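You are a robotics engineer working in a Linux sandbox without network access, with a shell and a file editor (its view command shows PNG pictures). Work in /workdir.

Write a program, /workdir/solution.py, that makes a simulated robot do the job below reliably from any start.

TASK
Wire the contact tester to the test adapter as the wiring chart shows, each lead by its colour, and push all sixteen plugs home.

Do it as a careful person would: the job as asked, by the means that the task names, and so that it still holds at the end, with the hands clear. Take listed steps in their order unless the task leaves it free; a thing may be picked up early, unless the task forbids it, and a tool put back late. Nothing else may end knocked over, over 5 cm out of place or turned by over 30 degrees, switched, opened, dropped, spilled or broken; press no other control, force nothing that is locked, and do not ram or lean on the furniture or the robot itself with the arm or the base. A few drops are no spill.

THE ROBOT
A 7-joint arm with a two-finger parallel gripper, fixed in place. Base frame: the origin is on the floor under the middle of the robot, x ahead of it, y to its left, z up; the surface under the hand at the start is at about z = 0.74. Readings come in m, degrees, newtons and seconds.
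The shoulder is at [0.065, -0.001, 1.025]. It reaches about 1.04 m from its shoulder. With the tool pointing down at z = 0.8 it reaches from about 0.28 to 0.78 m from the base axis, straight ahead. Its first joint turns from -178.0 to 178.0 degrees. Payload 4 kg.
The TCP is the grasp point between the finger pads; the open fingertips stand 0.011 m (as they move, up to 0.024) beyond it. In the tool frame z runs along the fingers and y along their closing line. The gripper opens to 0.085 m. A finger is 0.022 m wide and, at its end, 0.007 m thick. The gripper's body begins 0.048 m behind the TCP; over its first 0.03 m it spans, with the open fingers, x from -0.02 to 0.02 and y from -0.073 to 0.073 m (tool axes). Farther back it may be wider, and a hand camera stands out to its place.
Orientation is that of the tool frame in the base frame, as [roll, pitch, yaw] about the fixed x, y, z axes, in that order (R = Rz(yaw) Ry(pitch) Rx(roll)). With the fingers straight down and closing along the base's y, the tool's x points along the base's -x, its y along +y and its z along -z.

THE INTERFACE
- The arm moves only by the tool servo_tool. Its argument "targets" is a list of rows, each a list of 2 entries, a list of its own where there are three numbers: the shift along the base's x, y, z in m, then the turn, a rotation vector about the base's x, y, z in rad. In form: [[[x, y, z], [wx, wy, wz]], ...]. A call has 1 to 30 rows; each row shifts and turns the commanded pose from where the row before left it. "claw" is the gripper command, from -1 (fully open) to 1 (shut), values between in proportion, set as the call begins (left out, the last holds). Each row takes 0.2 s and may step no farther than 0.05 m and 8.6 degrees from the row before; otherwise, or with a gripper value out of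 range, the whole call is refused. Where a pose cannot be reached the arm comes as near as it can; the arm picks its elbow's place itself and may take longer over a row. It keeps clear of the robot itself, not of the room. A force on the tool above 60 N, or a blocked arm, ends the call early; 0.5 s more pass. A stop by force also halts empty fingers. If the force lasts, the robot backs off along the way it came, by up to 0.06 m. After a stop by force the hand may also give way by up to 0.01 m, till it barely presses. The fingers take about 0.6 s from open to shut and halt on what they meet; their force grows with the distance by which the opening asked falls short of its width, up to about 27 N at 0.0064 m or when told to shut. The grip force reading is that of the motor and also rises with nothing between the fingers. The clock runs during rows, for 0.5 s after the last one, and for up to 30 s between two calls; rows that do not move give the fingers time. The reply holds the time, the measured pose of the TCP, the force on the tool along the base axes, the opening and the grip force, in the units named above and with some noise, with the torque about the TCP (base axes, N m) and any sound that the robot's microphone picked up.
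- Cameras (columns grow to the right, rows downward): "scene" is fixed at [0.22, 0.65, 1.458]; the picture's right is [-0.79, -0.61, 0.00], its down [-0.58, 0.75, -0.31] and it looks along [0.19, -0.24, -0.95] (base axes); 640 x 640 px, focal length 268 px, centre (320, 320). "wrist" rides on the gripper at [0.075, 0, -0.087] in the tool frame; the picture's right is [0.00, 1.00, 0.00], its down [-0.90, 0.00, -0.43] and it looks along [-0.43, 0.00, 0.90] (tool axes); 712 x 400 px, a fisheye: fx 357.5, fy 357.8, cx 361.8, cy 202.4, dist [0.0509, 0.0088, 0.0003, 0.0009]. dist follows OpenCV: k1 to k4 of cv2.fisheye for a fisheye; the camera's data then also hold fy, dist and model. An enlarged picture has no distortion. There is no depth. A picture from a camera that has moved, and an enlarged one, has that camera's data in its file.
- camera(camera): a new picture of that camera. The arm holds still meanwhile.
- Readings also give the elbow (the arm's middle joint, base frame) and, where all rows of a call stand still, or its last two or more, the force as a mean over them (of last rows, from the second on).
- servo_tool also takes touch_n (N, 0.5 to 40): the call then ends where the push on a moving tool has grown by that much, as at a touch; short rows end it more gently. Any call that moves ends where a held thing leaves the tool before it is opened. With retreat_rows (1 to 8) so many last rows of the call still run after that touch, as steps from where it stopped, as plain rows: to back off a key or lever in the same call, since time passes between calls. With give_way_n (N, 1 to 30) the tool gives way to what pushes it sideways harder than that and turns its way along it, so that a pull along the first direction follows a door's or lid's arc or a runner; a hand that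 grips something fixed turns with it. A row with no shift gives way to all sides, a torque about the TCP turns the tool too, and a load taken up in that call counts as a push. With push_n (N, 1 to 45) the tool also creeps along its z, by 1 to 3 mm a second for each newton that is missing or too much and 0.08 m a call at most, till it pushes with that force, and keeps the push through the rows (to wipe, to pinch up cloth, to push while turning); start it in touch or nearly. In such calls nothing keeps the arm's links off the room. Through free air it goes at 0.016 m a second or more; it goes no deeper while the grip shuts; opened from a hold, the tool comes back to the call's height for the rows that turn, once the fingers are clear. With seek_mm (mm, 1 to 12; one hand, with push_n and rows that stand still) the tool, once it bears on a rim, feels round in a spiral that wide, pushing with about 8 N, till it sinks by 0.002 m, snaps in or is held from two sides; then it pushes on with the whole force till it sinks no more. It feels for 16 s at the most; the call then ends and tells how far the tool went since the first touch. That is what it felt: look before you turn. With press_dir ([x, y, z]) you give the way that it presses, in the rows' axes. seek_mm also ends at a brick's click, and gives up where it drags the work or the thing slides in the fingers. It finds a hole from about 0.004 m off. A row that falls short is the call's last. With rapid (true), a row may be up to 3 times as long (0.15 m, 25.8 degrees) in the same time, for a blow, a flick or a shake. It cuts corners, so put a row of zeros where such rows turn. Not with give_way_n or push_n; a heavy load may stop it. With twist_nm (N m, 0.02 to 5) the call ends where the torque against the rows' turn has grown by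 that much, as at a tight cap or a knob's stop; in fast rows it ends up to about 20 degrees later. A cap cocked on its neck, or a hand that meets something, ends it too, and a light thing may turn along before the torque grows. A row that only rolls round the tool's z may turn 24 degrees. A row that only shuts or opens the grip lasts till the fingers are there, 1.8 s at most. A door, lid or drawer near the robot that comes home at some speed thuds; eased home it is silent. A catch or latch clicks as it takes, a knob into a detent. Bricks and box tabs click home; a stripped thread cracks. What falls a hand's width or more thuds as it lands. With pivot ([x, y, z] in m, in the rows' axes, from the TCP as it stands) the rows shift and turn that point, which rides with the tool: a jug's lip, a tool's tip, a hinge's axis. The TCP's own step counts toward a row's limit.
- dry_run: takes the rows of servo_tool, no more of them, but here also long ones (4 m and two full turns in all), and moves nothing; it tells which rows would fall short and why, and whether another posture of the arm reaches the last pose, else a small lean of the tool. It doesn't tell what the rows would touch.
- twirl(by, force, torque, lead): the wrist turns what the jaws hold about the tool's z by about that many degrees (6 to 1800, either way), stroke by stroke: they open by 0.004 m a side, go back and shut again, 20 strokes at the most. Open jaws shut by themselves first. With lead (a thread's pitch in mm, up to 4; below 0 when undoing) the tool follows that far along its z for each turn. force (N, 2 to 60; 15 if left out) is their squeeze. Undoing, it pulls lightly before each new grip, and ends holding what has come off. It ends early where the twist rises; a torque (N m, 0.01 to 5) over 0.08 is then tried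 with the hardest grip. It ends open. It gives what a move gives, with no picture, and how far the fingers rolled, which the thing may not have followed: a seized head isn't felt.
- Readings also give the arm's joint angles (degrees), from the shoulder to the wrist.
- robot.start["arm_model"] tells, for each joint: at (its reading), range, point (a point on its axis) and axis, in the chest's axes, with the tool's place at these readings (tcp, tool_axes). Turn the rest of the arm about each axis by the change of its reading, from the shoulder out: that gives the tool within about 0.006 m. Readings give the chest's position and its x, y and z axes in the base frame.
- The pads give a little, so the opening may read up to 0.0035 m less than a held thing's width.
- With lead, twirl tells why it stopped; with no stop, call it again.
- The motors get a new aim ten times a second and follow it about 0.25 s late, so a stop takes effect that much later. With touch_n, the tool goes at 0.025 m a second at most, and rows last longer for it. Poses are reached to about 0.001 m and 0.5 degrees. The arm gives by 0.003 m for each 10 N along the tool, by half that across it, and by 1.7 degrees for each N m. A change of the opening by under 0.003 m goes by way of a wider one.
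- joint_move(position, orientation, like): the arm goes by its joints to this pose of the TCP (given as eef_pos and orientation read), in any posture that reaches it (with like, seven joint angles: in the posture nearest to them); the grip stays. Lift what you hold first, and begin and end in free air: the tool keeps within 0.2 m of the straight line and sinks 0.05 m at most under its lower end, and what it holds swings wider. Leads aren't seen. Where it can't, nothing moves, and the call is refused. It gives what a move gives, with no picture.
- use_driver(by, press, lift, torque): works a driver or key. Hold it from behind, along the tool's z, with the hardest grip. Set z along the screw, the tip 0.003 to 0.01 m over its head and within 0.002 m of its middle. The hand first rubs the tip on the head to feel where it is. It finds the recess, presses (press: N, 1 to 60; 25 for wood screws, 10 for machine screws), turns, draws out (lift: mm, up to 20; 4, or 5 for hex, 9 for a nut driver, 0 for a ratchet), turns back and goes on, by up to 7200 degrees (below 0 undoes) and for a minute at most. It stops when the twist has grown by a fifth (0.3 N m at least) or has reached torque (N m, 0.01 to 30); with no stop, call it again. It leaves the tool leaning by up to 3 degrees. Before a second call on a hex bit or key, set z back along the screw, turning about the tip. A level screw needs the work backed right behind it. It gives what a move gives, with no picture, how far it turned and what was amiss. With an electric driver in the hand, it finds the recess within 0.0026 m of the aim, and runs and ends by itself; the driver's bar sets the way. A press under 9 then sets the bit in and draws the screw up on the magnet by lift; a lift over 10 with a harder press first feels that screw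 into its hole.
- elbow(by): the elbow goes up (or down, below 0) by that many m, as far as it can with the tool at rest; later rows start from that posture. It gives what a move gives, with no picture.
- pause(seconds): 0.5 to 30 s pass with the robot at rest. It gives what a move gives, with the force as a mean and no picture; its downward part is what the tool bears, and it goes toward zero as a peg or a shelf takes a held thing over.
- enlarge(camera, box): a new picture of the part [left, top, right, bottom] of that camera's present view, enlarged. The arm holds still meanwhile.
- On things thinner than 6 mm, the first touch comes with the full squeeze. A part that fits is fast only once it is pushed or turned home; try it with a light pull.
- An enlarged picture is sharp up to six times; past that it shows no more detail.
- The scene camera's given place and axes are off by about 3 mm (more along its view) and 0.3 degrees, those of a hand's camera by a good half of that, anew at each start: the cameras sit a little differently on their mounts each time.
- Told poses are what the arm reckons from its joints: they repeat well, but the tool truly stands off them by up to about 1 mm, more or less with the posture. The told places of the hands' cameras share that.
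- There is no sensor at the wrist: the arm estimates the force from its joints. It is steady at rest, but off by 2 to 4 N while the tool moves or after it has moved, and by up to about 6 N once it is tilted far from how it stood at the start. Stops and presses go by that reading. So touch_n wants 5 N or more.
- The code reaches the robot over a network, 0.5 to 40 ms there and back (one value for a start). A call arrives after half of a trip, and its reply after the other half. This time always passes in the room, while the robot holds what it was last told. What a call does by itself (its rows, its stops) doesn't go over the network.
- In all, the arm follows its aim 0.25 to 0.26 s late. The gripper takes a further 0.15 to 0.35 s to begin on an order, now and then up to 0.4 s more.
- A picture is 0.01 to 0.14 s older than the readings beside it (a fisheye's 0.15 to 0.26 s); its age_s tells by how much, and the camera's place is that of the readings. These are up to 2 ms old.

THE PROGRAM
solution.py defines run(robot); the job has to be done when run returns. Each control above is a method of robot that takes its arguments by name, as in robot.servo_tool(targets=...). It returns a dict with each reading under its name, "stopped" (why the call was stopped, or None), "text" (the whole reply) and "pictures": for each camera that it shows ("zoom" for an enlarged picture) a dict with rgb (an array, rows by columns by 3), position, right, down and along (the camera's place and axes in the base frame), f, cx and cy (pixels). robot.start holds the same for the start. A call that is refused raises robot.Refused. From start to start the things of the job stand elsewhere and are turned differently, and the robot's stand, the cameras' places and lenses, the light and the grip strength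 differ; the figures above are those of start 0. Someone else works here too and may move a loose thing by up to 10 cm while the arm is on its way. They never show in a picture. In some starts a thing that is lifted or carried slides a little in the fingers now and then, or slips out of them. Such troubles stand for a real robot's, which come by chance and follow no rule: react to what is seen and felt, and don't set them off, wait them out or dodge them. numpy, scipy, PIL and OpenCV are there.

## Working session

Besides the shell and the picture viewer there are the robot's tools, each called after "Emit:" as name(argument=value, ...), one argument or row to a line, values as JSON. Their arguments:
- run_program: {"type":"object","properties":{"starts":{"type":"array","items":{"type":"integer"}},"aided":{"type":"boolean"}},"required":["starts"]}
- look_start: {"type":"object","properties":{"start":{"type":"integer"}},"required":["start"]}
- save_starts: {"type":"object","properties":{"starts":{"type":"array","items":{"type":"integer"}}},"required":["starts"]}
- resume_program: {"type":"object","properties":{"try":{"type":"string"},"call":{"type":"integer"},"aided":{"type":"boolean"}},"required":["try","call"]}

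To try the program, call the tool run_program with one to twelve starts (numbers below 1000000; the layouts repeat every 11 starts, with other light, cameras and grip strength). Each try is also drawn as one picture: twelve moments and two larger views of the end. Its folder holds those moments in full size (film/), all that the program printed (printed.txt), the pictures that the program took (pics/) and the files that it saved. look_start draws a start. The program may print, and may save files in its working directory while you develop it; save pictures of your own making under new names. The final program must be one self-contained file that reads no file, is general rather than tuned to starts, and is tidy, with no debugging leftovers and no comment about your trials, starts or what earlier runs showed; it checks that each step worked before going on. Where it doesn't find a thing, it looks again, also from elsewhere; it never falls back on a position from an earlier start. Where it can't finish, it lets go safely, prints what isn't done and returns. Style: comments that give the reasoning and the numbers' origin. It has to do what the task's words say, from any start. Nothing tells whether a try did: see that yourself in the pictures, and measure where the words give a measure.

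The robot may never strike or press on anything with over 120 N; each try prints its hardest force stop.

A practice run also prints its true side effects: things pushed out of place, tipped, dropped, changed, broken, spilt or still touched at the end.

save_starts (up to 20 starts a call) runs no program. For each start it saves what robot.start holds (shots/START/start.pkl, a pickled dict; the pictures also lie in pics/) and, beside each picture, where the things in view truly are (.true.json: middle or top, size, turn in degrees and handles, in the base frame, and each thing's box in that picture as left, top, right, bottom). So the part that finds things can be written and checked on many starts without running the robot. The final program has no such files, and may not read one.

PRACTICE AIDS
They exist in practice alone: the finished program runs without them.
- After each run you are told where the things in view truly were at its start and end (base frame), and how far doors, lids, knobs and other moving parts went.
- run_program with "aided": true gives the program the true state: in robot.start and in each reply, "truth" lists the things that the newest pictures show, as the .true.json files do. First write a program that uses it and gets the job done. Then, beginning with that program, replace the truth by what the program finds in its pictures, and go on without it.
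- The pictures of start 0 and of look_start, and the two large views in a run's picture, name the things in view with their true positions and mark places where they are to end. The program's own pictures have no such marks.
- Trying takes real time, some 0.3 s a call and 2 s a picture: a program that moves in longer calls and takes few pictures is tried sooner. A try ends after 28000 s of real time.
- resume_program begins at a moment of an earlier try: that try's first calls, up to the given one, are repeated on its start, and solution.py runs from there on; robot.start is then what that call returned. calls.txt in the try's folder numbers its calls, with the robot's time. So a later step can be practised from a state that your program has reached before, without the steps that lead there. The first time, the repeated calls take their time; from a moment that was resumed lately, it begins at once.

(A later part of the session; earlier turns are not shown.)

```bash
cd /workdir; sed -n 1,400p src/50_work.py
```

```text
# ---------------------------------------------------------------------------
# Handling plugs
# ---------------------------------------------------------------------------
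# A plug lies level but goes in upright, so it is swivelled in the fingers till it points nearly
# along them. At this pitch the camera still sees the pin, and stays above the plugged wires.
WORK_PITCH = 12.0
STEEPEST_PITCH = 108    # beyond it, the camera would hit the box while the plug is swivelled
LIGHT_GRIP = 0.011      # an opening 2 mm under a plug's width squeezes it with about 8 N
FLOOR_Z = PANEL_Z - 0.0006      # the rings stand a little proud of what the pin feels
PICK_OPENING = 0.022    # 4.5 mm of play beside a plug, and room to its twin
WALL_ROOM, PLUG_ROOM = 0.038, 0.020     # what a finger needs from a plug's axis to a wall, or to a plug
OVER_WIRES = 0.135      # plugged wires arch up to about 0.12 above the mat
WIRES_TAUT = 0.24       # a plugged wire that hangs on the hand is taut before the TCP is so high
LEAD_REACH = 0.30       # between the plugs' tails; the wire is 0.40 long
LEAD_HANG = 0.43        # from a held plug's tail down to the other one's tip
LOOP = 0.17             # from the plugs of a lead that lies folded to its bend
SIDES = np.array([(-0.13, -0.01, 0), (0.45, -0.01, 0)])     # the open mat beside the boxes
Grasp = collections.namedtuple("Grasp", "cost p R opening")
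STANDING_HOLD = Plug(np.array([-0.002, 0, 0.020]), pitched(WORK_PITCH))     # for drawing one out


def side_of(place):
    return SIDES[int(place[0] > PANEL_MIDDLE[0])]


def grip_point(pitch):
    """The tool-frame place of the middle of a plug's body, held with its axis `pitch` degrees
    from the tool's z toward x. The pads' leading corner reaches 4.5 mm past the axis, which is
    2 mm short of the mat, and their tips stay behind the body's front."""
    c, s = np.cos(np.radians(pitch)), np.sin(np.radians(pitch))
    x = -0.0085 * c * np.sign(s)
    z = fingertip(2 * BODY_SIDE) - (0.0045 - (0.011 - abs(x)) * abs(c)) / abs(s)
    return np.stack([x + 0.001 * s * c, 0 * x, z + 0.001 * c * c], axis=-1)


class Worker:
    def __init__(self, arm):
        self.arm = arm
        self.plugged = {}       # socket name: colour
        self.flats = {}         # socket name: the heading of its plug's flats
        self.unsure = False     # did touch and sight disagree about a plug's seat?
        self.misses = []        # grasps that didn't work
        self.held = None        # the plug in the fingers, in the tool frame
        self.swivels = 0        # since it was taken
        self.lying = np.zeros((0, 3))   # points of the other leads that lie on the mat

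    def standing(self):
        """Points on the plugs that stand in their sockets."""
        shape = np.column_stack(grid([-0.006, 0.006], [-0.006, 0.006], [0.015, 0.03, 0.045]))
        return np.vstack([np.zeros((0, 3))] + [SOCKETS[name] + shape for name in self.plugged])

    def arches(self):
        """Points where the wires of the standing plugs may arch."""
        shape = np.column_stack(grid([-0.024, 0, 0.024], [-0.024, 0, 0.024], [0.05, 0.07]))
        return np.vstack([np.zeros((0, 3))] + [SOCKETS[name] + shape for name in self.plugged])

    # ----- getting about -----

    def route(self, p, R, height=OVER_WIRES, point=None):
        """Stations to a tool pose: up, across with `point` (the fingertips if None) at that
        height or more, and down. If the straight way isn't free, it bends toward the robot."""
        arm = self.arm
        point = fingertip(0) * UP if point is None else point
        ends = [arm.drawn_in(q + UP * max(0, height - (q + Q @ point)[2]), Q) for q, Q in (arm.aim, (p, R))]
        across = arm.path(ends[1:], point, start=ends[0])
        options = []
        for inward, up in itertools.product((0, 0.04, 0.08, 0.13, -0.05, -0.1), (0, 0.05)):
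            vias = [(q + up * UP + inward * unit((arm.shoulder - q) * [1, 1, 0]), Q)
                    for q, Q in (across[len(across) // 4], across[len(across) * 3 // 4])]
            stations = [ends[0]] + (vias if inward or up else []) + [ends[1]]
            ps, Rs = map(np.array, zip(*arm.path(stations[1:], point, start=ends[0])))
            room = min(arm.ease(ps, Rs).min() + 0.1, (clearance(ps, Rs, arm.opening).min() - 0.005) / 0.01,
                       1 - 2 * crowding(ps, Rs, hand_boxes(arm.opening), self.arches()).max() ** 0.5)
            options.append((room, stations))
            if room > 0:
                break
        room, stations = max(options, key=lambda option: option[0])
        if room < 0: log("ROUTE tight", room)  #D
        return stations + [(p, R)]

    def go(self, p, R, height=OVER_WIRES, point=None, **options):
        point = fingertip(0) * UP if point is None else point
        self.arm.travel(self.route(p, R, height, point), point, feel=self.held is not None, **options)

    def passable(self, p, R, opening, shifts):
        """For tool poses: are they within reach and clear of things, with each of these shifts?"""
        ok = np.ones(len(p), bool)
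        for shift in shifts:
            ok[ok] = self.arm.ease(p[ok] + shift, R[ok]) > 0.05
            ok[ok] = clearance(p[ok] + shift, R[ok], opening) > 0.0005
            ok[ok] = crowding(p[ok] + shift, R[ok], hand_boxes(opening), self.standing()) == 0
        return ok

    def roll_to(self, p, R):
        """How far joint 7 has to turn to reach these poses."""
        return abs(self.arm.posture(p, R)[1][6] - self.arm.posture(*self.arm.aim)[1][6])

    def survey(self, target, sight=-UP, distance=0.37, wide=EY):
        """Two views of a place, 9 cm apart, as nearly as the arm can along `sight` and with
        the picture's width along `wide`."""
        arm = self.arm
        if arm.contorted():     # a joint move swings wide, so it starts high and far from the chart
            log("CONTORTED", arm.joints)  #D
            place = np.clip(arm.aim[0], (-0.1, -0.15, 0.32), (0.4, -0.05, 0.4))
            arm.move(place, step=0.02)
            arm.change_posture(*arm.within_reach(place, np.zeros(3), tool_axes(90.0, 75.0)))
        heading, dip = grid(np.arange(-60, 250, 10.0), np.arange(25, 101, 5.0))
        R = tool_axes(heading, dip)
        p = arm.viewpoint(target, distance, R, above=11)[0]
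        looking = unit(target - p - R @ arm.mount[0])
        # Shifted both across and along the picture, so that edges of any direction give depth.
        shift = 0.04 * R[..., 1] + 0.02 * level(heading)
        ease = np.minimum(arm.ease(p - shift, R), arm.ease(p + shift, R))
        room = np.minimum(clearance(p - shift, R, FULL_OPENING), clearance(p + shift, R, FULL_OPENING))
        cost = (np.degrees(np.arccos(looking @ unit(sight))) / 10 + self.roll_to(p, R) / 90 - ease
                + 2 * norm(np.cross(R[..., 1], wide))
                + 100 * ((ease < 0.1) | (room < 0.02) | (p[:, 2] < OVER_WIRES + 0.01)))
        i = cost.argmin()
        log("survey", target, heading[i], dip[i], cost[i])  #D
        views = []
        for place in sorted([p[i] - shift[i], p[i] + shift[i]], key=lambda q: norm(q - arm.aim[0])):
            self.go(place, R[i], opening=FULL_OPENING)
            views.append(arm.look(target))
        return views

    # ----- picking up -----

    def plan_grasp(self, colour, plug, clutter):
        """The best tool pose for a plug. Square grips with the pin toward the camera are preferred;
        failing that any will do, even askew (the closing pads turn the plug) or leaning sideways."""
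        arm = self.arm
        steep = abs(plug.axis[2]) > 0.7
        pitch, skew, lean, lift = grid(
            [30, 45, 55, 65, 75, 90, 100, 112, 124, 135, -55, -65, -75, -90, -100],
            [0, -15, 15, -28, 28, -40, 40],
            np.arange(-180, 180, 20) if steep else np.arange(-40, 41, 10), [0, 0.002, 0.004])
        down = turn(np.radians(lean)[:, None] * plug.axis) @ unit(
            np.cross(np.cross(UP + 1e-3 * EX, plug.axis), plug.axis))
        ahead = turn(np.radians(skew)[:, None] * down) @ plug.axis
        a = np.radians(abs(pitch))[:, None]
        z = ahead * np.cos(a) + down * np.sin(a)
        x = (ahead * np.sin(a) - down * np.cos(a)) * np.sign(pitch)[:, None]
        R = np.stack([x, np.cross(z, x), z], axis=-1)
        p = plug.centre - lift[:, None] * down - np.einsum("nij,nj->ni", R, grip_point(pitch))
        opening = PICK_OPENING + 0.00035 * abs(skew)
        ease = arm.ease(p, R)
        # A flat hand leaves less to swivel, but presses on a wire that arches up to a socket.
        liked = 86 if colour in self.plugged.values() else 60
        cost = (abs(abs(pitch) - liked) / 20 + 4 * (pitch < 0) + (skew / 16) ** 2
                + lift / 0.0012 + 3 * (1 - ease) + (0 if steep else abs(lean) / 6))
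        cost += 2 * (abs(pitch) > 90) + 4 * (pitch > STEEPEST_PITCH)
        for miss in self.misses:
            cost += 3 * (norm(p - miss.p) < 0.02) * (1 + (norm(turn_of(R @ miss.R.T)) < 0.3))
        ok = np.nonzero((ease > 0.05) & (z[:, 2] < -0.3))[0]
        wires, plugs = (points[norm(points - plug.centre) < 0.15] for points in clutter.around(plug))
        for width in np.unique(opening[ok]):
            i = ok[opening[ok] == width]
            for rise in (0, 0.03, 0.06):
                cost[i] += 100 * (clearance(p[i] + rise * UP, R[i], width) < 0.0005)
                i = i[cost[i] < 100]
            boxes = hand_boxes(width)
            between = (-0.011, -width / 2 - 0.007, -0.014, 0.011, width / 2 + 0.007, 0.023)
            cost[i] += np.minimum(crowding(p[i], R[i], boxes, plugs), 20) * 0.7
            cost[i] += np.minimum(crowding(p[i], R[i], between, wires), 6) * 0.7
            cost[i] += 100 * crowding(p[i], R[i], boxes, self.standing())
            cost[i] += 2 * np.sqrt(crowding(p[i], R[i], boxes, self.arches()))
        if not len(ok) or cost[ok].min() >= 100:
            return None
        i = ok[cost[ok].argmin()]
        log("  grasp", plug, "pitch", pitch[i], "skew", skew[i], "lean", lean[i], "lift", lift[i], "ease", ease[i], "cost", cost[i])  #D
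        return Grasp(cost[i], p[i], R[i], opening[i])

    def descend(self, p):
        """Lowers the fingers to a place near the mat. Returns how far above it they met something."""
        arm = self.arm
        met = arm.move(p, step=0.004, touch_n=6)
        short = arm.pose[0][2] - p[2]
        if met:
            log("  touched", short)  #D
            arm.move(arm.pose[0] + 0.001 * UP)
        elif short > 0.001:     # friction in the joints
            arm.move(arm.aim[0] + p - arm.pose[0])
        return short if met else 0.0

    def pick(self, colour, plug, grasp, clutter, views):
        """Takes a plug that the survey found, after a last look from just above it."""
        arm = self.arm
        self.go(grasp.p + 0.055 * UP, grasp.R, opening=0.05)
        close = arm.look(plug.centre, 260)
        plug = sharpen_plug(views + [close], refine_plug(plug_scorer(views + [close], colour), plug))
        play = np.column_stack(grid(*[[-0.0015, 0, 0.0015]] * 3))   # the views disagree that much
        still = plug_scorer([close], colour)(plug.centre + play, plug.axis + 0 * play, 1).max()
        log("  close", plug, still)  #D
        if still < 0.4 or plug.score < 0.35:
            raise Trouble("the plug is no longer where it was seen")
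        grasp = self.plan_grasp(colour, plug, clutter)
        if grasp is None:
            raise Trouble("the fingers can't get at the plug")
        self.misses.append(grasp)       # till it has worked
        arm.grip(grasp.opening)
        self.go(grasp.p + 0.018 * UP, grasp.R, height=plug.centre[2] + 0.03)
        short = self.descend(grasp.p)
        if 0.003 < short < 0.009:   # on a pin or a wire beside the plug; narrower, they may slip past
            arm.grip(0.016)
            short = self.descend(grasp.p)
        if short > 0.005:
            raise Trouble("something lies under the fingers")
        arm.grip(0)
        log("  gripped", arm.opening, arm.pose[0] - grasp.p, arm.force, arm.joints, arm.reply["finger_force"])  #D
        self.expect_plug()
        self.held, self.swivels = plug.gripped(*arm.pose), 0
        if not in_the_open(plug.centre):
            try:
                arm.travel([(arm.aim[0] + 0.14 * UP, arm.aim[1])], step=0.015, feel=True)
            except Snag:        # a plugged wire is in the grip too, so the plug goes back
                arm.move(grasp.p + 0.01 * UP, step=0.008, touch_n=6)
                self.held = None
                raise

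    def tow(self, plug, wire, clutter):
        """Takes a plug that the fingers can't get round to a free place, by pinching its wire at one
        of the given points. Returns whether it did."""
        arm, opening = self.arm, 0.012
        if len(wire) < 6 or not in_the_open(plug.centre):
            return False
        at, flip, skew, dip, aside = grid(np.arange(4, len(wire) - 1), [0, 180], [0, -15, 15, -30, 30],
                                          np.arange(40, 111, 10.0), [0, -0.002, 0.002])
        R = tool_axes(heading_of(wire[at - 1] - wire[at + 1]) + flip + skew, dip)
        # The pads' lowest edge goes right down to the mat, since the wire is only 3 mm thick.
        edge = fingertip(opening) * UP - np.clip(0.1 * R[:, 2, :1], -0.011, 0.011) * EX
        p = wire[at] * [1, 1, 0] + aside[:, None] * R[..., 1] - np.einsum("nij,nj->ni", R, edge)
        cost = abs(dip - 90) / 25 + abs(skew) / 12 + at / 10 + abs(aside) / 0.002 + 3 * (1 - arm.ease(p, R))
        ok = np.nonzero(self.passable(p, R, opening, [0.001 * UP, 0.03 * UP, 0.06 * UP]))[0]
        points = np.vstack([clutter.wires, clutter.plugs])
        away = norm(points[:, None] - wire).min(axis=1)
        cost[ok] += crowding(p[ok], R[ok], hand_boxes(opening), points[(away > 0.0045) & (away < 0.08)])
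        if not len(ok) or cost[ok].min() > 8.5:
            return False
        i = ok[cost[ok].argmin()]
        ends = p[i] + self.free_spots(side_of(plug.centre), clutter.plugs) - plug.centre * [1, 1, 0]
        ends = ends[self.passable(ends, R[[i] * len(ends)], opening, [0.015 * UP, 0.06 * UP])]
        log("TOW", at[i], flip[i], skew[i], dip[i], aside[i], cost[i], ends[:1] - p[i])  #D
        if not len(ends):
            return False
        self.go(p[i] + 0.02 * UP, R[i], opening=opening)
        arm.move(p[i] - 0.003 * UP, step=0.003, touch_n=7)
        arm.grip(0)
        log("  pinched", (arm.pose[0] - p[i]) * 1000, arm.opening, arm.force); arm.look(wire[at[i]])  #D
        places = [p[i] + 0.035 * UP, ends[0] + 0.035 * UP, ends[0] + 0.015 * UP]
        arm.travel([(place, R[i]) for place in places], step=0.015, feel=True)
        arm.look(ends[0])  #D
        self.let_go(opening)
        return True

    def roll_clear(self, plug, clutter):
        """Rolls a plug that lies along a wall or another plug away from it, under the shut
        fingertips. Each stroke turns it onto its next flat. Returns whether it did."""
        arm, across = self.arm, unit(np.cross(UP, plug.axis))
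        top, others = np.append(plug.centre[:2], 2 * BODY_SIDE), clutter.around(plug)[1]

        def room_beside(shift):
            place = top + shift * across
            return np.min(norm(others - place) + WALL_ROOM - PLUG_ROOM, initial=room_at(place + 0.032 * UP))

        before, room, after = map(room_beside, (-0.002, 0, 0.002))
        if plug.centre[2] > 0.025 or not 0.004 < room < WALL_ROOM or abs(after - before) < 0.002:
            return False
        across *= np.sign(after - before)
        if room_beside(0.03) < 0.025:       # it lies in a slot
            return False
        flip, skew, tilt, lean, lead = grid([0, 180], [0, -15, 15, -30, 30], [0, -8, 8, -16, 16],
                                            np.arange(-40, 41, 10), np.arange(-0.002, 0.0081, 0.002))
        R = turn(np.radians(lean)[:, None] * across) @ tool_axes(heading_of(across) + flip + skew, 90.0 + tilt)
        # The lower edge of the two 7 mm thick fingertips goes on the plug's middle.
        edge = fingertip(0) * UP - np.clip(0.05 * R[:, 2, 1:2], -0.007, 0.007) * EY
        p = top + lead[:, None] * across - np.einsum("nij,nj->ni", R, edge)
        cost = (abs(skew) / 15 + abs(tilt) / 6 + abs(lean) / 20 + np.exp(lead / 0.003)
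                + 100 * (np.minimum(arm.ease(p, R), arm.ease(p + 0.05 * across, R)) < 0.05)
                + 100 * (np.minimum(clearance(p, R, 0), clearance(p + 0.04 * UP, R, 0)) < 0.0015)
                + 100 * crowding(p, R, hand_boxes(0), self.standing()))
        i = cost.argmin()
        log("ROLL", room, "skew", skew[i], "tilt", tilt[i], "lean", lean[i], "lead", lead[i], cost[i])  #D
        if cost[i] >= 100:
            return False
        self.go(p[i] + 0.025 * UP, R[i], opening=0)
        for start in p[i] + np.arange(0, 0.04 - room, 2 * BODY_SIDE)[:, None] * across:
            arm.move(np.append(start[:2], arm.aim[0][2]), step=0.01)
            if not arm.move(start - 0.005 * UP, step=0.003, touch_n=5):
                break
            low = arm.pose[0] - 0.0012 * UP     # presses with about 4 N
            log("  stroke", (arm.pose[0] - start) * 1000)  #D
            end = low + 0.026 * across
            arm.follow(arm.path([(q, R[i]) for q in (low, end, end + 0.015 * UP)], step=0.003))
        self.let_go(0)
        return True

    def sweep(self, plug, clutter):
        """Draws a plug that lies too far off for a grip toward the middle of its side of the mat, as
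        far as there is room, with the shut fingertips behind its wire. Returns whether it did."""
        arm, way = self.arm, unit(np.cross(UP, plug.axis))
        gain = way @ (side_of(plug.centre) - plug.centre)
        way *= np.sign(gain)
        others = clutter.around(plug)[1]
        others = others[(others - plug.centre) @ way > 0]

        def roomy(length):      # for a finger beside it
            moved = Plug(plug.centre + length * way, plug.axis)
            return room_at(moved.centre + WALL_ROOM * UP) > WALL_ROOM and np.all(moved.distance(others) > PLUG_ROOM)

        length = max(itertools.takewhile(roomy, np.arange(0.004, 0.041, 0.004)), default=0)
        if abs(gain) < 0.06 or length < 0.01 or not in_the_open(plug.centre):
            return False
        heading, lean, bearing, along, behind = grid(
            np.arange(0, 360, 15.0), np.arange(0, 46, 5), np.arange(-30, 31, 10),
            [-0.040, -0.032, -0.024], [0.013, 0.016, 0.019, 0.024])
        hinge = level(heading_of(plug.centre - arm.shoulder) + bearing - 90)
        R = turn(np.radians(lean)[:, None] * hinge) @ tool_axes(heading, 90 + 0 * heading)
        p = plug.at(along[:, None]) - behind[:, None] * way - fingertip(0) * R[..., 2]
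        # The fingertips' lowest corner passes 1.2 mm over the mat, below the middle of the wire.
        p[:, 2] = 0.0012 + abs(R[:, 2, :2]) @ (0.011, 0.007) - fingertip(0) * R[:, 2, 2]
        slack = behind - abs(way @ R[..., :2]) @ (0.011, 0.007)
        cost = lean / 20 + abs(bearing) / 30 + along / 0.008 + behind / 0.01
        ok = np.nonzero((slack > 0.004) & self.passable(p, R, 0, [0 * UP, 0.03 * UP, 0.06 * UP, 0.06 * way]))[0]
        if not len(ok):
            return False
        for points in (clutter.plugs, clutter.wires):
            near = points[norm(points - plug.centre) < 0.1]
            cost[ok] += np.minimum(crowding(p[ok], R[ok], hand_boxes(0), near), 30) * 0.5
        i = ok[cost[ok].argmin()]
        log("SWEEP", way, length, heading[i], lean[i], bearing[i], along[i], behind[i], cost[i], len(ok))  #D
        self.go(p[i] + 0.025 * UP, R[i], opening=0)
        if arm.move(p[i], step=0.003, touch_n=6):
            arm.move(arm.pose[0] + 0.0005 * UP)
        arm.move(arm.aim[0] + (slack[i] + length) * way, step=0.005)
        self.let_go(0)
        return True

    def expect_plug(self):
        if not 0.012 < self.arm.opening < 0.019:    # across the flats up to across the edges
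            self.held = None
            raise Trouble("the fingers don't hold the plug's body")

    def check_held(self, play=1.0, size=220):
        """Corrects the held plug's pose by a picture, if that shows it clearly enough."""
        self.expect_plug()
        p, R = self.arm.pose
        view = self.arm.look(p + R @ self.held.at(0.012), size)
        held = measure_held(view, self.held, play)
        if held.score < 0.62:       # wrong poses reach about 0.5
            other = search_held(view)       # a plug swivels far more easily than it slides
            other.score -= np.interp(norm(other.centre - self.held.centre), (0.004, 0.012), (0.03, 0.13))
            held = max(held, other, key=score_of)
        log("  held", (held.centre * 1000).round(1), round(pitch_of(held), 1), round(held.score, 2), "moved", ((held.at(PIN_END) - self.held.at(PIN_END)) * 1000).round(1), round(pitch_of(held) - pitch_of(self.held), 1), self.arm.opening, "guess", *self.held.centre, pitch_of(self.held))  #D
        shift = np.cross(held.at(PIN_END) - self.held.at(PIN_END), unit(held.at(PIN_END) - self.arm.mount[0]))
        jumped = self.held.score > 0.5 and norm(shift) > 0.0015     # across the line of sight
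        if held.score > 0.45 and (not jumped or has_moved(view, self.held, held)):
            self.held = held
        return view

    def swivel(self, anchor):
        """Turns the plug in the fingers to the working pitch, by easing its tip against the side
        wall of a box (they are screwed down): the nearer one, if a lead with its other plug in
        socket `anchor` reaches there. A hard grip would stick and jump."""
        arm, held = self.arm, self.held
        self.swivels += 1
        if abs(pitch_of(held)) > STEEPEST_PITCH or self.swivels > 3:
            raise Trouble("the plug has to be put down and taken anew")
        walls = [(x, into) for x, into in [(TESTER[0], EX), (ADAPTER[3], -EX)]
                 if anchor is None or abs(x - SOCKETS[anchor][0]) < LEAD_REACH - 0.06]
        x, into = min(walls, key=lambda wall: abs(wall[0] - arm.pose[0][0]))
        facing = 1 if pitch_of(held) > WORK_PITCH else -1      # is the camera toward the wall?
        # The plug turns about a point some 4 mm behind the middle of what the pads cover.
        pivot = held.at(-0.004)
        pitch = np.linspace(pitch_of(held), WORK_PITCH, 11)
        # Its slope from upright: over 70 degrees it would slide, under 18 its body would touch.
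        slope = np.linspace(np.interp(facing * pitch[0], (18, 55, 75, 90), (18, 55, 55, 70)), 18, 11)
        heading = heading_of(facing * into)
        R = tool_axes(heading + 0 * pitch, 90 + pitch - facing * slope)
        tips = pivot + (PIN_END + 0.004) * pitched(pitch)
        # The arm gives 1 mm for each newton. Without that allowance the tip slides up the wall.
        give = np.interp(np.arange(11), (0, 2, 5, 10), (0.003, 0.006, 0.005, 0.0015))[:, None] * into
        p = np.array([x, 0, 0.030]) + give - np.einsum("nij,nj->ni", R, tips)

        def cost(y):
            q = p + y * EY
            ease, boxes = arm.ease(q, R).min(), hand_boxes(arm.opening)
            return (abs(y - arm.pose[0][1]) / 0.06 + 2 * (1 - ease) + 100 * (ease < 0)
                    + 100 * (clearance(q - 0.004 * into, R, arm.opening).min() < 0)
                    + 10 * crowding(q, R, boxes, self.standing()).max()
                    + np.sqrt(crowding(q, R, boxes, self.arches()).max()))

        y = min(np.arange(-0.11, 0.075, 0.011), key=cost)
        log("  swivel", y, cost(y), pitch[0])  #D
        p += y * EY
        near = (x * EX - self.pin_tip()) @ into > 0 and abs(y - self.pin_tip()[1]) < 0.12
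        if anchor and ((self.pin_tip() - x * EX) @ into > 0.05 or abs(wrap(heading - self.heading())) > 60):
            self.arc(p[0] + (OVER_WIRES - 0.03) * UP - 0.05 * into, R[0], anchor)
        self.go(p[0] - 0.016 * into, R[0], 0.065 if near else OVER_WIRES, tips[0], step=0.02)
        self.expect_plug()
        arm.grip(LIGHT_GRIP)
```

```bash
cd /workdir; sed -n 400,741p src/50_work.py
```

```text
        arm.grip(LIGHT_GRIP)
        arm.follow(arm.path([(p[0], R[0])], step=0.005) + list(zip(p[1:], R[1:])), rest=1)
        q, Q = arm.pose
        gap = (x * EX - q - Q @ pivot) @ into - 0.001
        axis = into * gap - UP * np.sqrt(max((PIN_END + 0.004) ** 2 - gap ** 2, 0))
        axis = unit(axis @ Q * [1, 0, 1])
        self.held = Plug(pivot + 0.004 * axis, axis)
        log("  swivelled", (q - p[-1]) * 1000, arm.force, pitch_of(self.held), arm.opening)  #D
        arm.grip(0)
        arm.travel([(p[-1] - 0.016 * into, R[-1]), (p[-1] - 0.03 * into + 0.025 * UP, R[-1])], step=0.015)
        if arm.opening > 0.016:     # the light grip was a hard one then
            raise Trouble("the plug is held by its edges")
        self.check_held(1.2)

    def straight(self):
        """Does the held plug point along the fingers, and stand far enough out of them?"""
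        return -6 < pitch_of(self.held) < 27 and self.held.centre[2] > 0.012

    def straighten(self, anchor):
        while not self.straight():
            self.swivel(anchor)

    def free_spots(self, side, *taken):
        """Places near the middle of a side of the mat, first those farthest from the other leads and
        from the points in `taken`."""
        shifts = np.column_stack(grid([0, 0.02, 0.04], np.arange(-0.06, 0.081, 0.01), [0]))
        spots = side - 0.02 * EY + shifts * [np.sign(side[0] - PANEL_MIDDLE[0]), 1, 1]
        crowd = ramp(norm(spots[:, None] - np.vstack([self.lying, *taken])), 0.055, 0.02).sum(axis=1)
        return spots[np.argsort(crowd / 10 + norm(shifts) / 0.03)]

    def haul(self, twin, side):
        """Lifts the whole lead by the held plug, straight up over the place of its twin, and lays
        that on the open mat, about at the place returned. Left alone, a twin is dragged against a
        box or the chart. The hand leaves toward the robot, so the twin's pin points away from it."""
        arm, tail = self.arm, self.held.at(TAIL_END)
        inward, rest = np.sign(PANEL_MIDDLE[0] - side[0]) * EX, self.free_spots(side)[0]
        spot = rest - 0.03 * inward + 0.055 * EY    # it topples, and its wire draws it, that far
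        over = np.array([twin[0], np.clip(twin[1], -0.12, 0.11), 0])    # away from edge and chart
        top = LEAD_HANG + (OVER_WIRES if (twin - side) @ inward > 0.1 else 0.04)
        places = np.array([over + 0.28 * UP, over + top * UP, spot + top * UP,
                           spot + (LEAD_HANG - 0.01) * UP,
                           spot + 0.06 * inward - 0.10 * EY + (LEAD_HANG - 0.10) * UP,
                           spot + 0.13 * inward - 0.11 * EY + 0.24 * UP])
        R = tool_axes(*grid(np.arange(0, 181, 15.0), np.arange(20, 91, 10.0)))
        ease = np.min([arm.ease(place - R @ tail, R) for place in places], axis=0)
        # High up, a hand that points across the arm drives the elbow down.
        askew = np.max([abs(arm.posture(place - R @ tail, R)[1][4]) for place in places], axis=0)
        R = R[np.argmax(3 * np.minimum(ease, 0.7) - askew / 30 - 0.5 * norm(turn_of(R @ arm.aim[1].T)))]
        log("  haul", over, rest, top, ease.max(), R[:, 2])  #D
        p, Q = arm.aim
        stations = [arm.within_reach(p + UP * max(0, 0.2 - p[2]), np.zeros(3), Q)]
        stations += [arm.within_reach(place, tail, R) for place in places]
        with contextlib.suppress(Snag):
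            arm.travel(stations[:4], step=0.02, rest=4, feel=True)      # the twin stops swinging
            shot(arm)  #D
            arm.travel(stations[4:], step=0.015)
        return rest

    def put_down(self, side):
        """Lays the held plug on the mat, as level as the hand can hold it."""
        arm, held = self.arm, self.held
        R = tool_axes(*grid(np.arange(-180, 180, 15.0), np.arange(45, 136, 10.0)))
        ends = [held.at(PIN_END), held.at(TAIL_END)] + [fingertip(0) * UP + x * EX for x in (-0.011, 0.011)]
        lowest = np.min([(R @ end)[:, 2] for end in ends] + [(R @ held.centre)[:, 2] - BODY_SIDE], axis=0)
        p = self.free_spots(side)[0] - (R @ held.centre) * [1, 1, 0] + (0.003 - lowest[:, None]) * UP
        cost = (3 * abs((R @ held.axis)[:, 2]) + self.roll_to(p, R) / 45 + 100 * (arm.ease(p, R) < 0.1)
                + 100 * (clearance(p, R, PICK_OPENING) < 0.001))
        i = cost.argmin()
        self.go(p[i] + 0.02 * UP, R[i], point=held.at(PIN_END), step=0.02)
        arm.move(p[i], step=0.004, touch_n=6)

    def let_go(self, opening=PICK_OPENING):
        """Opens the fingers and draws them straight up out of the wires. If one hangs on the hand,
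        it goes down again and rolls out from under it."""
        arm, self.held = self.arm, None
        if abs(arm.opening - opening) > 0.002:
            arm.grip(opening)
        p, R = arm.aim
        p = p - 0.02 * R[:, 2]
        over, high = (p + UP * max(0, z - p[2]) for z in (OVER_WIRES, WIRES_TAUT))
        for roll in (0, 70, -70, 140, -140):
            Q = turn(np.radians(roll) * UP) @ R
            stations = [(p, R), (over, R)]
            if roll:
                stations = [(over, arm.aim[1]), arm.within_reach(over, np.zeros(3), Q)]
            stations.append(arm.within_reach(high, np.zeros(3), Q))
            with contextlib.suppress(Snag):
                return arm.travel(stations, step=0.015, rest=0, feel=True)

    # ----- plugging in -----

    def plan_stance(self, name, held, anchor, entry=0.0):
        """Tool axes with a held plug upright over a socket, and room for the hand `entry` farther
        ahead too. The wire leaves the hand at the back, so that should be toward the lead's other
        end, in socket `anchor` or on the mat; the camera should look past the standing plugs."""
        arm = self.arm
        heading = np.arange(-180, 180, 5.0)
        trailing = heading_of(SOCKETS[name] - (SOCKETS[anchor] if anchor else side_of(SOCKETS[name])))
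        R = tool_axes(heading, np.full_like(heading, 90 + pitch_of(held)))
        p = SOCKETS[name] - R @ held.at(BODY_HALF)
        ahead = p + entry * level(heading)
        ease = np.minimum(arm.ease(p, R), arm.ease(ahead + 0.11 * UP, R))
        boxes, standing = hand_boxes(PICK_OPENING), self.standing()
        standing = standing[norm((standing - SOCKETS[name])[:, :2]) > 0.01]
        sight = (0.01, -0.012, -0.06, 0.06, 0.012, 0.06)
        cost = (3 * (1 - ease) + (wrap(heading - trailing) / 60) ** 2 + 100 * (ease < 0)
                + 100 * (clearance(ahead + 0.015 * UP, R, PICK_OPENING) < 0.005)
                + 5 * np.maximum(crowding(p, R, boxes, standing), crowding(ahead, R, boxes, standing))
                + 0.3 * np.sqrt(crowding(p, R, boxes, standing + 0.03 * UP))
                + 0.6 * np.sqrt(crowding(p, R, sight, np.vstack([standing, standing + 0.03 * UP]))))
        if name in self.plugged:
            cost += 4 * np.sin(2 * np.radians(heading - self.flats[name])) ** 2
        for miss in self.misses:
            cost += 5 * (norm(p - miss.p) < 0.02) * (norm(turn_of(R @ miss.R.T)) < 0.7)
        i = cost.argmin()
        log("  stance", name, heading[i], ease[i], cost[i])  #D
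        return R[i]

    def arc(self, p, R, anchor):
        """Goes to a pose over the wires in a high arc round the lead's other plug, so that no slack
        trails through the standing plugs. The hand rolls at the top, where the wire hangs below it
        and can't get over a knuckle or the camera."""
        arm, tail = self.arm, self.held.at(TAIL_END)
        q, Q = arm.aim
        start = q + Q @ tail
        places = np.linspace(start, p + R @ tail, 7)[[0, 0, 1, 2, 3, 4, 5]]
        away = norm((places - SOCKETS[anchor])[:, :2])
        rise = np.sqrt(np.maximum(LEAD_REACH ** 2 - away ** 2, 0.1 ** 2))
        places[:, 2] = PANEL_Z + BODY_HALF - TAIL_END + rise
        places[:2, 2] = np.maximum((0.1, 0.17), start[2])
        top = 2 + rise[2:].argmax()
        stations = ([arm.within_reach(place, tail, Q) for place in places[:top + 1]]
                    + [arm.within_reach(place, tail, R) for place in places[top:]])
        try:
            arm.travel(stations + [(p, R)], tail, step=0.02, feel=True)
        except Snag:    # the straight way needs less slack
            self.go(p, R, point=self.held.at(PIN_END), step=0.02)

    def carry(self, name, anchor):
        """Brings the pin over a socket. A lead that spans less than half its length is lowered
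        nearer the robot first, so that its loop hangs down in front, where no plug can pinch it."""
        R, tip = self.plan_stance(name, self.held, anchor), self.held.at(PIN_END)
        p = SOCKETS[name] + (OVER_WIRES - PANEL_Z) * UP - R @ tip
        spare = 0.2 - norm(SOCKETS[name] - SOCKETS[anchor]) if anchor else 0
        if spare > 0:
            self.arc(*self.arm.within_reach(p - spare * EY, np.zeros(3), R), anchor)
            self.arm.look(SOCKETS[anchor] - 0.05 * EY); shot(self.arm)  #D
            self.arm.travel([(p, R)], tip, step=0.02, feel=True)
        elif anchor:
            self.arc(p, R, anchor)
        else:
            self.go(p, R, point=tip, step=0.02)
        self.expect_plug()

    def pin_tip(self):
        p, R = self.arm.pose
        return p + R @ self.held.at(PIN_END)

    def heading(self):
        return heading_of(self.arm.aim[1][:, 0])

    def upright(self, spot, held=None):
        """The tool pose, at its present heading, with the plug upright and its tip at a spot."""
        held = held or self.held
        R = tool_axes(self.heading(), 90 + pitch_of(held))
        return spot - R @ held.at(PIN_END), R

    def peck(self, spot):
        """Lowers the pin on a spot till it meets something; returns the height of its tip."""
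        arm = self.arm
        p, R = self.upright(spot + 0.008 * UP)
        if self.pin_tip()[2] < PANEL_Z + 0.003:
            arm.move(np.append(arm.aim[0][:2], p[2]), step=0.008)
        arm.move(p, R, step=0.006)
        # Friction in the joints leaves the arm a millimetre or two off, so it corrects on the way.
        for _ in range(2):
            arm.move(arm.aim[0] - 0.7 * (self.pin_tip() - spot) * [1, 1, 0] - 0.002 * UP)
        error = (self.pin_tip() - spot) * [1, 1, 0]
        arm.move(arm.aim[0] - 0.7 * error - 0.022 * UP, step=0.0025, touch_n=8)
        log("  peck", (error * 1000).round(1), ((self.pin_tip() - spot) * 1000).round(1), arm.force.round(1), bool(arm.reply["stopped"]))  #D
        return self.pin_tip()[2]

    def find_hole(self, name, rake):
        """Gets the pin a few millimetres into a socket, after raking wires away by `rake` (if None,
        only where one is seen). Returns the socket's place as seen from here, or None."""
        arm, socket = self.arm, SOCKETS[name]
        arm.move(*self.upright(socket + 0.016 * UP), step=0.015, rest=2)
        view = self.check_held(0.6, 270)
        if not self.straight():
            return None
        px = find_ring(view, socket, 0.004)
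        if px is not None:
            socket = view.at_height(px, PANEL_Z)
        log("  ring", None if px is None else ((socket - SOCKETS[name]) * 1000).round(1))  #D
        ahead, aside = level(self.heading()), level(self.heading() + 90)
        # A touch beside the hole tells how far the tip really is from the camera.
        floor = self.peck(socket + 0.006 * aside)
        if not arm.reply["stopped"]:
            return None
        sight = unit(self.held.at(PIN_END) - arm.mount[0])
        if abs(floor - PANEL_Z - 0.003) > 0.001:        # else it may stand on a wire
            shift = sight * (FLOOR_Z - floor) / (arm.pose[1] @ sight)[2]
            self.held = Plug(self.held.centre + shift, self.held.axis)
        if rake or (rake is None and wire_across(view, socket)):
            self.rake(socket, rake or 0.02)
        for a, b in [(0, 0), (1, 0), (-1, 0), (0, 1), (0, -1), (2, 0), (-2, 0)]:
            if self.peck(socket + 0.0025 * (a * ahead + b * aside)) < PANEL_Z - 0.004:
                return socket
        return None

    def rake(self, socket, reach):
        """Pushes wires away from a socket with the pin, so that the plug won't pinch them."""
        arm = self.arm
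        arm.move(np.append(arm.aim[0][:2], self.upright(socket + 0.006 * UP)[0][2]), step=0.006)
        places = [socket + 0.006 * UP, socket + 0.0015 * UP]
        for way in (reach * EY, -reach * EY, 0.014 * EX, -0.014 * EX):    # the neighbours are near in x
            places += [socket + 0.005 * unit(way) + 0.0008 * UP, socket + way + 0.0008 * UP, places[1]]
        arm.follow(arm.path([self.upright(place) for place in places], step=0.008))
        log("  rake", reach)  #D

    def sidestep(self, socket, way):
        """Brings the held plug back over a socket from one side. A wire that hangs in the air there
        then slides along its flank, instead of being pressed down under it."""
        places = socket + np.array([0.08 * UP, 0.08 * UP + way, 0.008 * UP + way, 0.008 * UP])
        self.arm.travel([self.upright(place) for place in places], step=0.015, feel=True)

    def push(self):
        """Pushes the held plug the rest of the way. Returns whether it was heard to snap and went
        as deep as its pin is long."""
        arm = self.arm
        # It takes about 17 N, for which the arm gives 5 to 10 mm.
        rest = PIN_LENGTH - (PANEL_Z - self.pin_tip()[2])
        arm.move(arm.pose[0] - (rest + 0.013) * UP, step=0.003, touch_n=24)
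        log("  push", ((self.pin_tip()[2] - PANEL_Z) * 1000).round(1), arm.force.round(1), arm.heard, bool(arm.reply["stopped"]), arm.opening, arm.reply["finger_force"])  #D
        home = "snap" in arm.heard and self.pin_tip()[2] < PANEL_Z - PIN_LENGTH + 0.0002
        arm.unload()
        return home

    def press(self, name, socket):
        """Presses on the shoulders of a standing plug, where the fingers can't slide. Starts and
        ends with open fingers round the plug. Returns whether they got as low as a plug that is
        home lets them; if not, a wire may lie under the plug, or just under a fingertip."""
        arm = self.arm
        home = socket + (2 * BODY_HALF + fingertip(0.009)) * UP
        arm.move(home + 0.016 * UP, tool_axes(self.heading(), 90.0), step=0.01)
        arm.grip(0.009)     # the tail's root is that thick
        arm.move(home - 0.017 * UP, step=0.0025, touch_n=28)
        short = arm.pose[0][2] - home[2]
        log("  press", ((arm.pose[0] - home) * 1000).round(1), arm.force.round(1), arm.heard, bool(arm.reply["stopped"]), arm.opening)  #D
        if short < -0.004:
            del self.plugged[name]
            raise Trouble(f"no plug stands in socket {name}")
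        arm.move(arm.pose[0] + 0.003 * UP)
        arm.grip(PICK_OPENING)
        arm.move(*self.upright(socket - PIN_LENGTH * UP, STANDING_HOLD), step=0.008)
        return short < HOME_GAP

    def seen_home(self, socket):
        """Does a picture from between the open fingers show the plug home? None if it can't tell."""
        profile, ring = seat_profile(self.arm.look(socket + BODY_HALF * UP, 220), socket, 0.0015)
        gap = GAPS[profile.argmax()]
        log("  seat", gap * 1000, profile.max(), profile[GAPS < HOME_GAP].max(), ring, seat_profile.last * 1000)  #D
        # Wires in the line of sight and glare can fake fits of up to 0.55.
        if gap < HOME_GAP and min(profile.max(), ring) > 0.55:
            return True
        return False if gap > PROUD_GAP and profile.max() > 0.62 else None

    def check_seat(self, name, socket, felt_home):
        """May a plug stay as it was just pushed in? It snaps even with a wire pinched under it."""
        seen = self.seen_home(socket) if felt_home else False
        if seen or self.press(name, socket):
            return True
        again = self.seen_home(socket)
        verdict = seen if again is None else again
        self.unsure |= verdict is None
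        return verdict is not False

    def insert(self, colour, name, anchor, rake=None):
        """Brings the held plug to a socket and pushes it home. If it pinches a wire, it is drawn
        out again and the wire raked away."""
        for attempt in range(5):
            self.expect_plug()
            self.straighten(anchor)
            if norm((self.pin_tip() - SOCKETS[name]) * [1, 1, 0.3]) > 0.02:
                self.carry(name, anchor)
            socket = self.find_hole(name, rake)
            if socket is None:
                rake = 0    # raking may be what shifted the plug in the fingers
                continue
            felt_home = self.push()
            if not felt_home and self.pin_tip()[2] > PANEL_Z - PIN_LENGTH / 2:
                continue        # the plug gave way in the fingers, and wouldn't stand by itself
            self.flats[name] = self.heading() + rolls(self.arm.opening)[0]
            self.arm.grip(PICK_OPENING)
            self.plugged[name], self.held = colour, None
            if self.check_seat(name, socket, felt_home) or attempt == 4:
                self.let_go()
                self.arm.look(SOCKETS[name], 300)  #D
                log("RESULT", colour, name, "home")  #D
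                return
            self.unplug(name)
            self.sidestep(socket, 0.033 * EY * (-1) ** attempt)     # half way to the other row
            rake = 0.025 + 0.004 * attempt
        raise Trouble("the pin didn't find its socket")

    def straddle(self, name, anchor):
        """Gets the fingers round a standing plug. They go down shut beside it and open only there, so
        that no wire that arches over the plug gets between them. If one does, they try another side."""
        arm, entry = self.arm, 0.021    # half a finger's and half a plug's width, with some play
        for attempt in range(3):
            R = self.plan_stance(name, STANDING_HOLD, anchor, entry)
            p = SOCKETS[name] - R @ STANDING_HOLD.at(BODY_HALF)
            beside = p + entry * unit(R[:, 0] * [1, 1, 0])
            self.go(beside + 0.08 * UP, R, opening=0)
            arm.move(beside + 0.004 * UP, step=0.008, touch_n=SNAG_N)
            arm.grip(PICK_OPENING)
            arm.move(p, step=0.005, touch_n=SNAG_N)
            log("  straddle", (arm.pose[0] - p) * 1000); arm.look(SOCKETS[name], 300)  #D
            if norm(arm.pose[0] - p) < 0.006:
                arm.grip(0)
                if arm.opening < 2 * BODY_SIDE + 0.0015 or attempt == 2:
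                    return
            self.misses.append(Grasp(0, p, R, 0))
            self.let_go()
        raise Trouble(f"the fingers can't get at socket {name}")

    def unplug(self, name):
        """Draws out the standing plug that is between the fingers."""
        arm = self.arm
        arm.grip(0)
        log("  unplug", arm.opening)  #D
        self.held = Plug(SOCKETS[name] + BODY_HALF * UP, -UP).gripped(*arm.pose)
        # Should it slip from the fingers, it may well stay in the socket: an inspection will tell.
        alarms, self.unsure = (arm.popped, self.unsure), True
        self.expect_plug()
        arm.move(arm.aim[0] + 0.03 * UP, step=0.004, touch_n=30)
        log("  unplugged", arm.heard, arm.force, arm.opening)  #D
        self.expect_plug()
        del self.plugged[name]
        (arm.popped, self.unsure), self.swivels = alarms, 0
```

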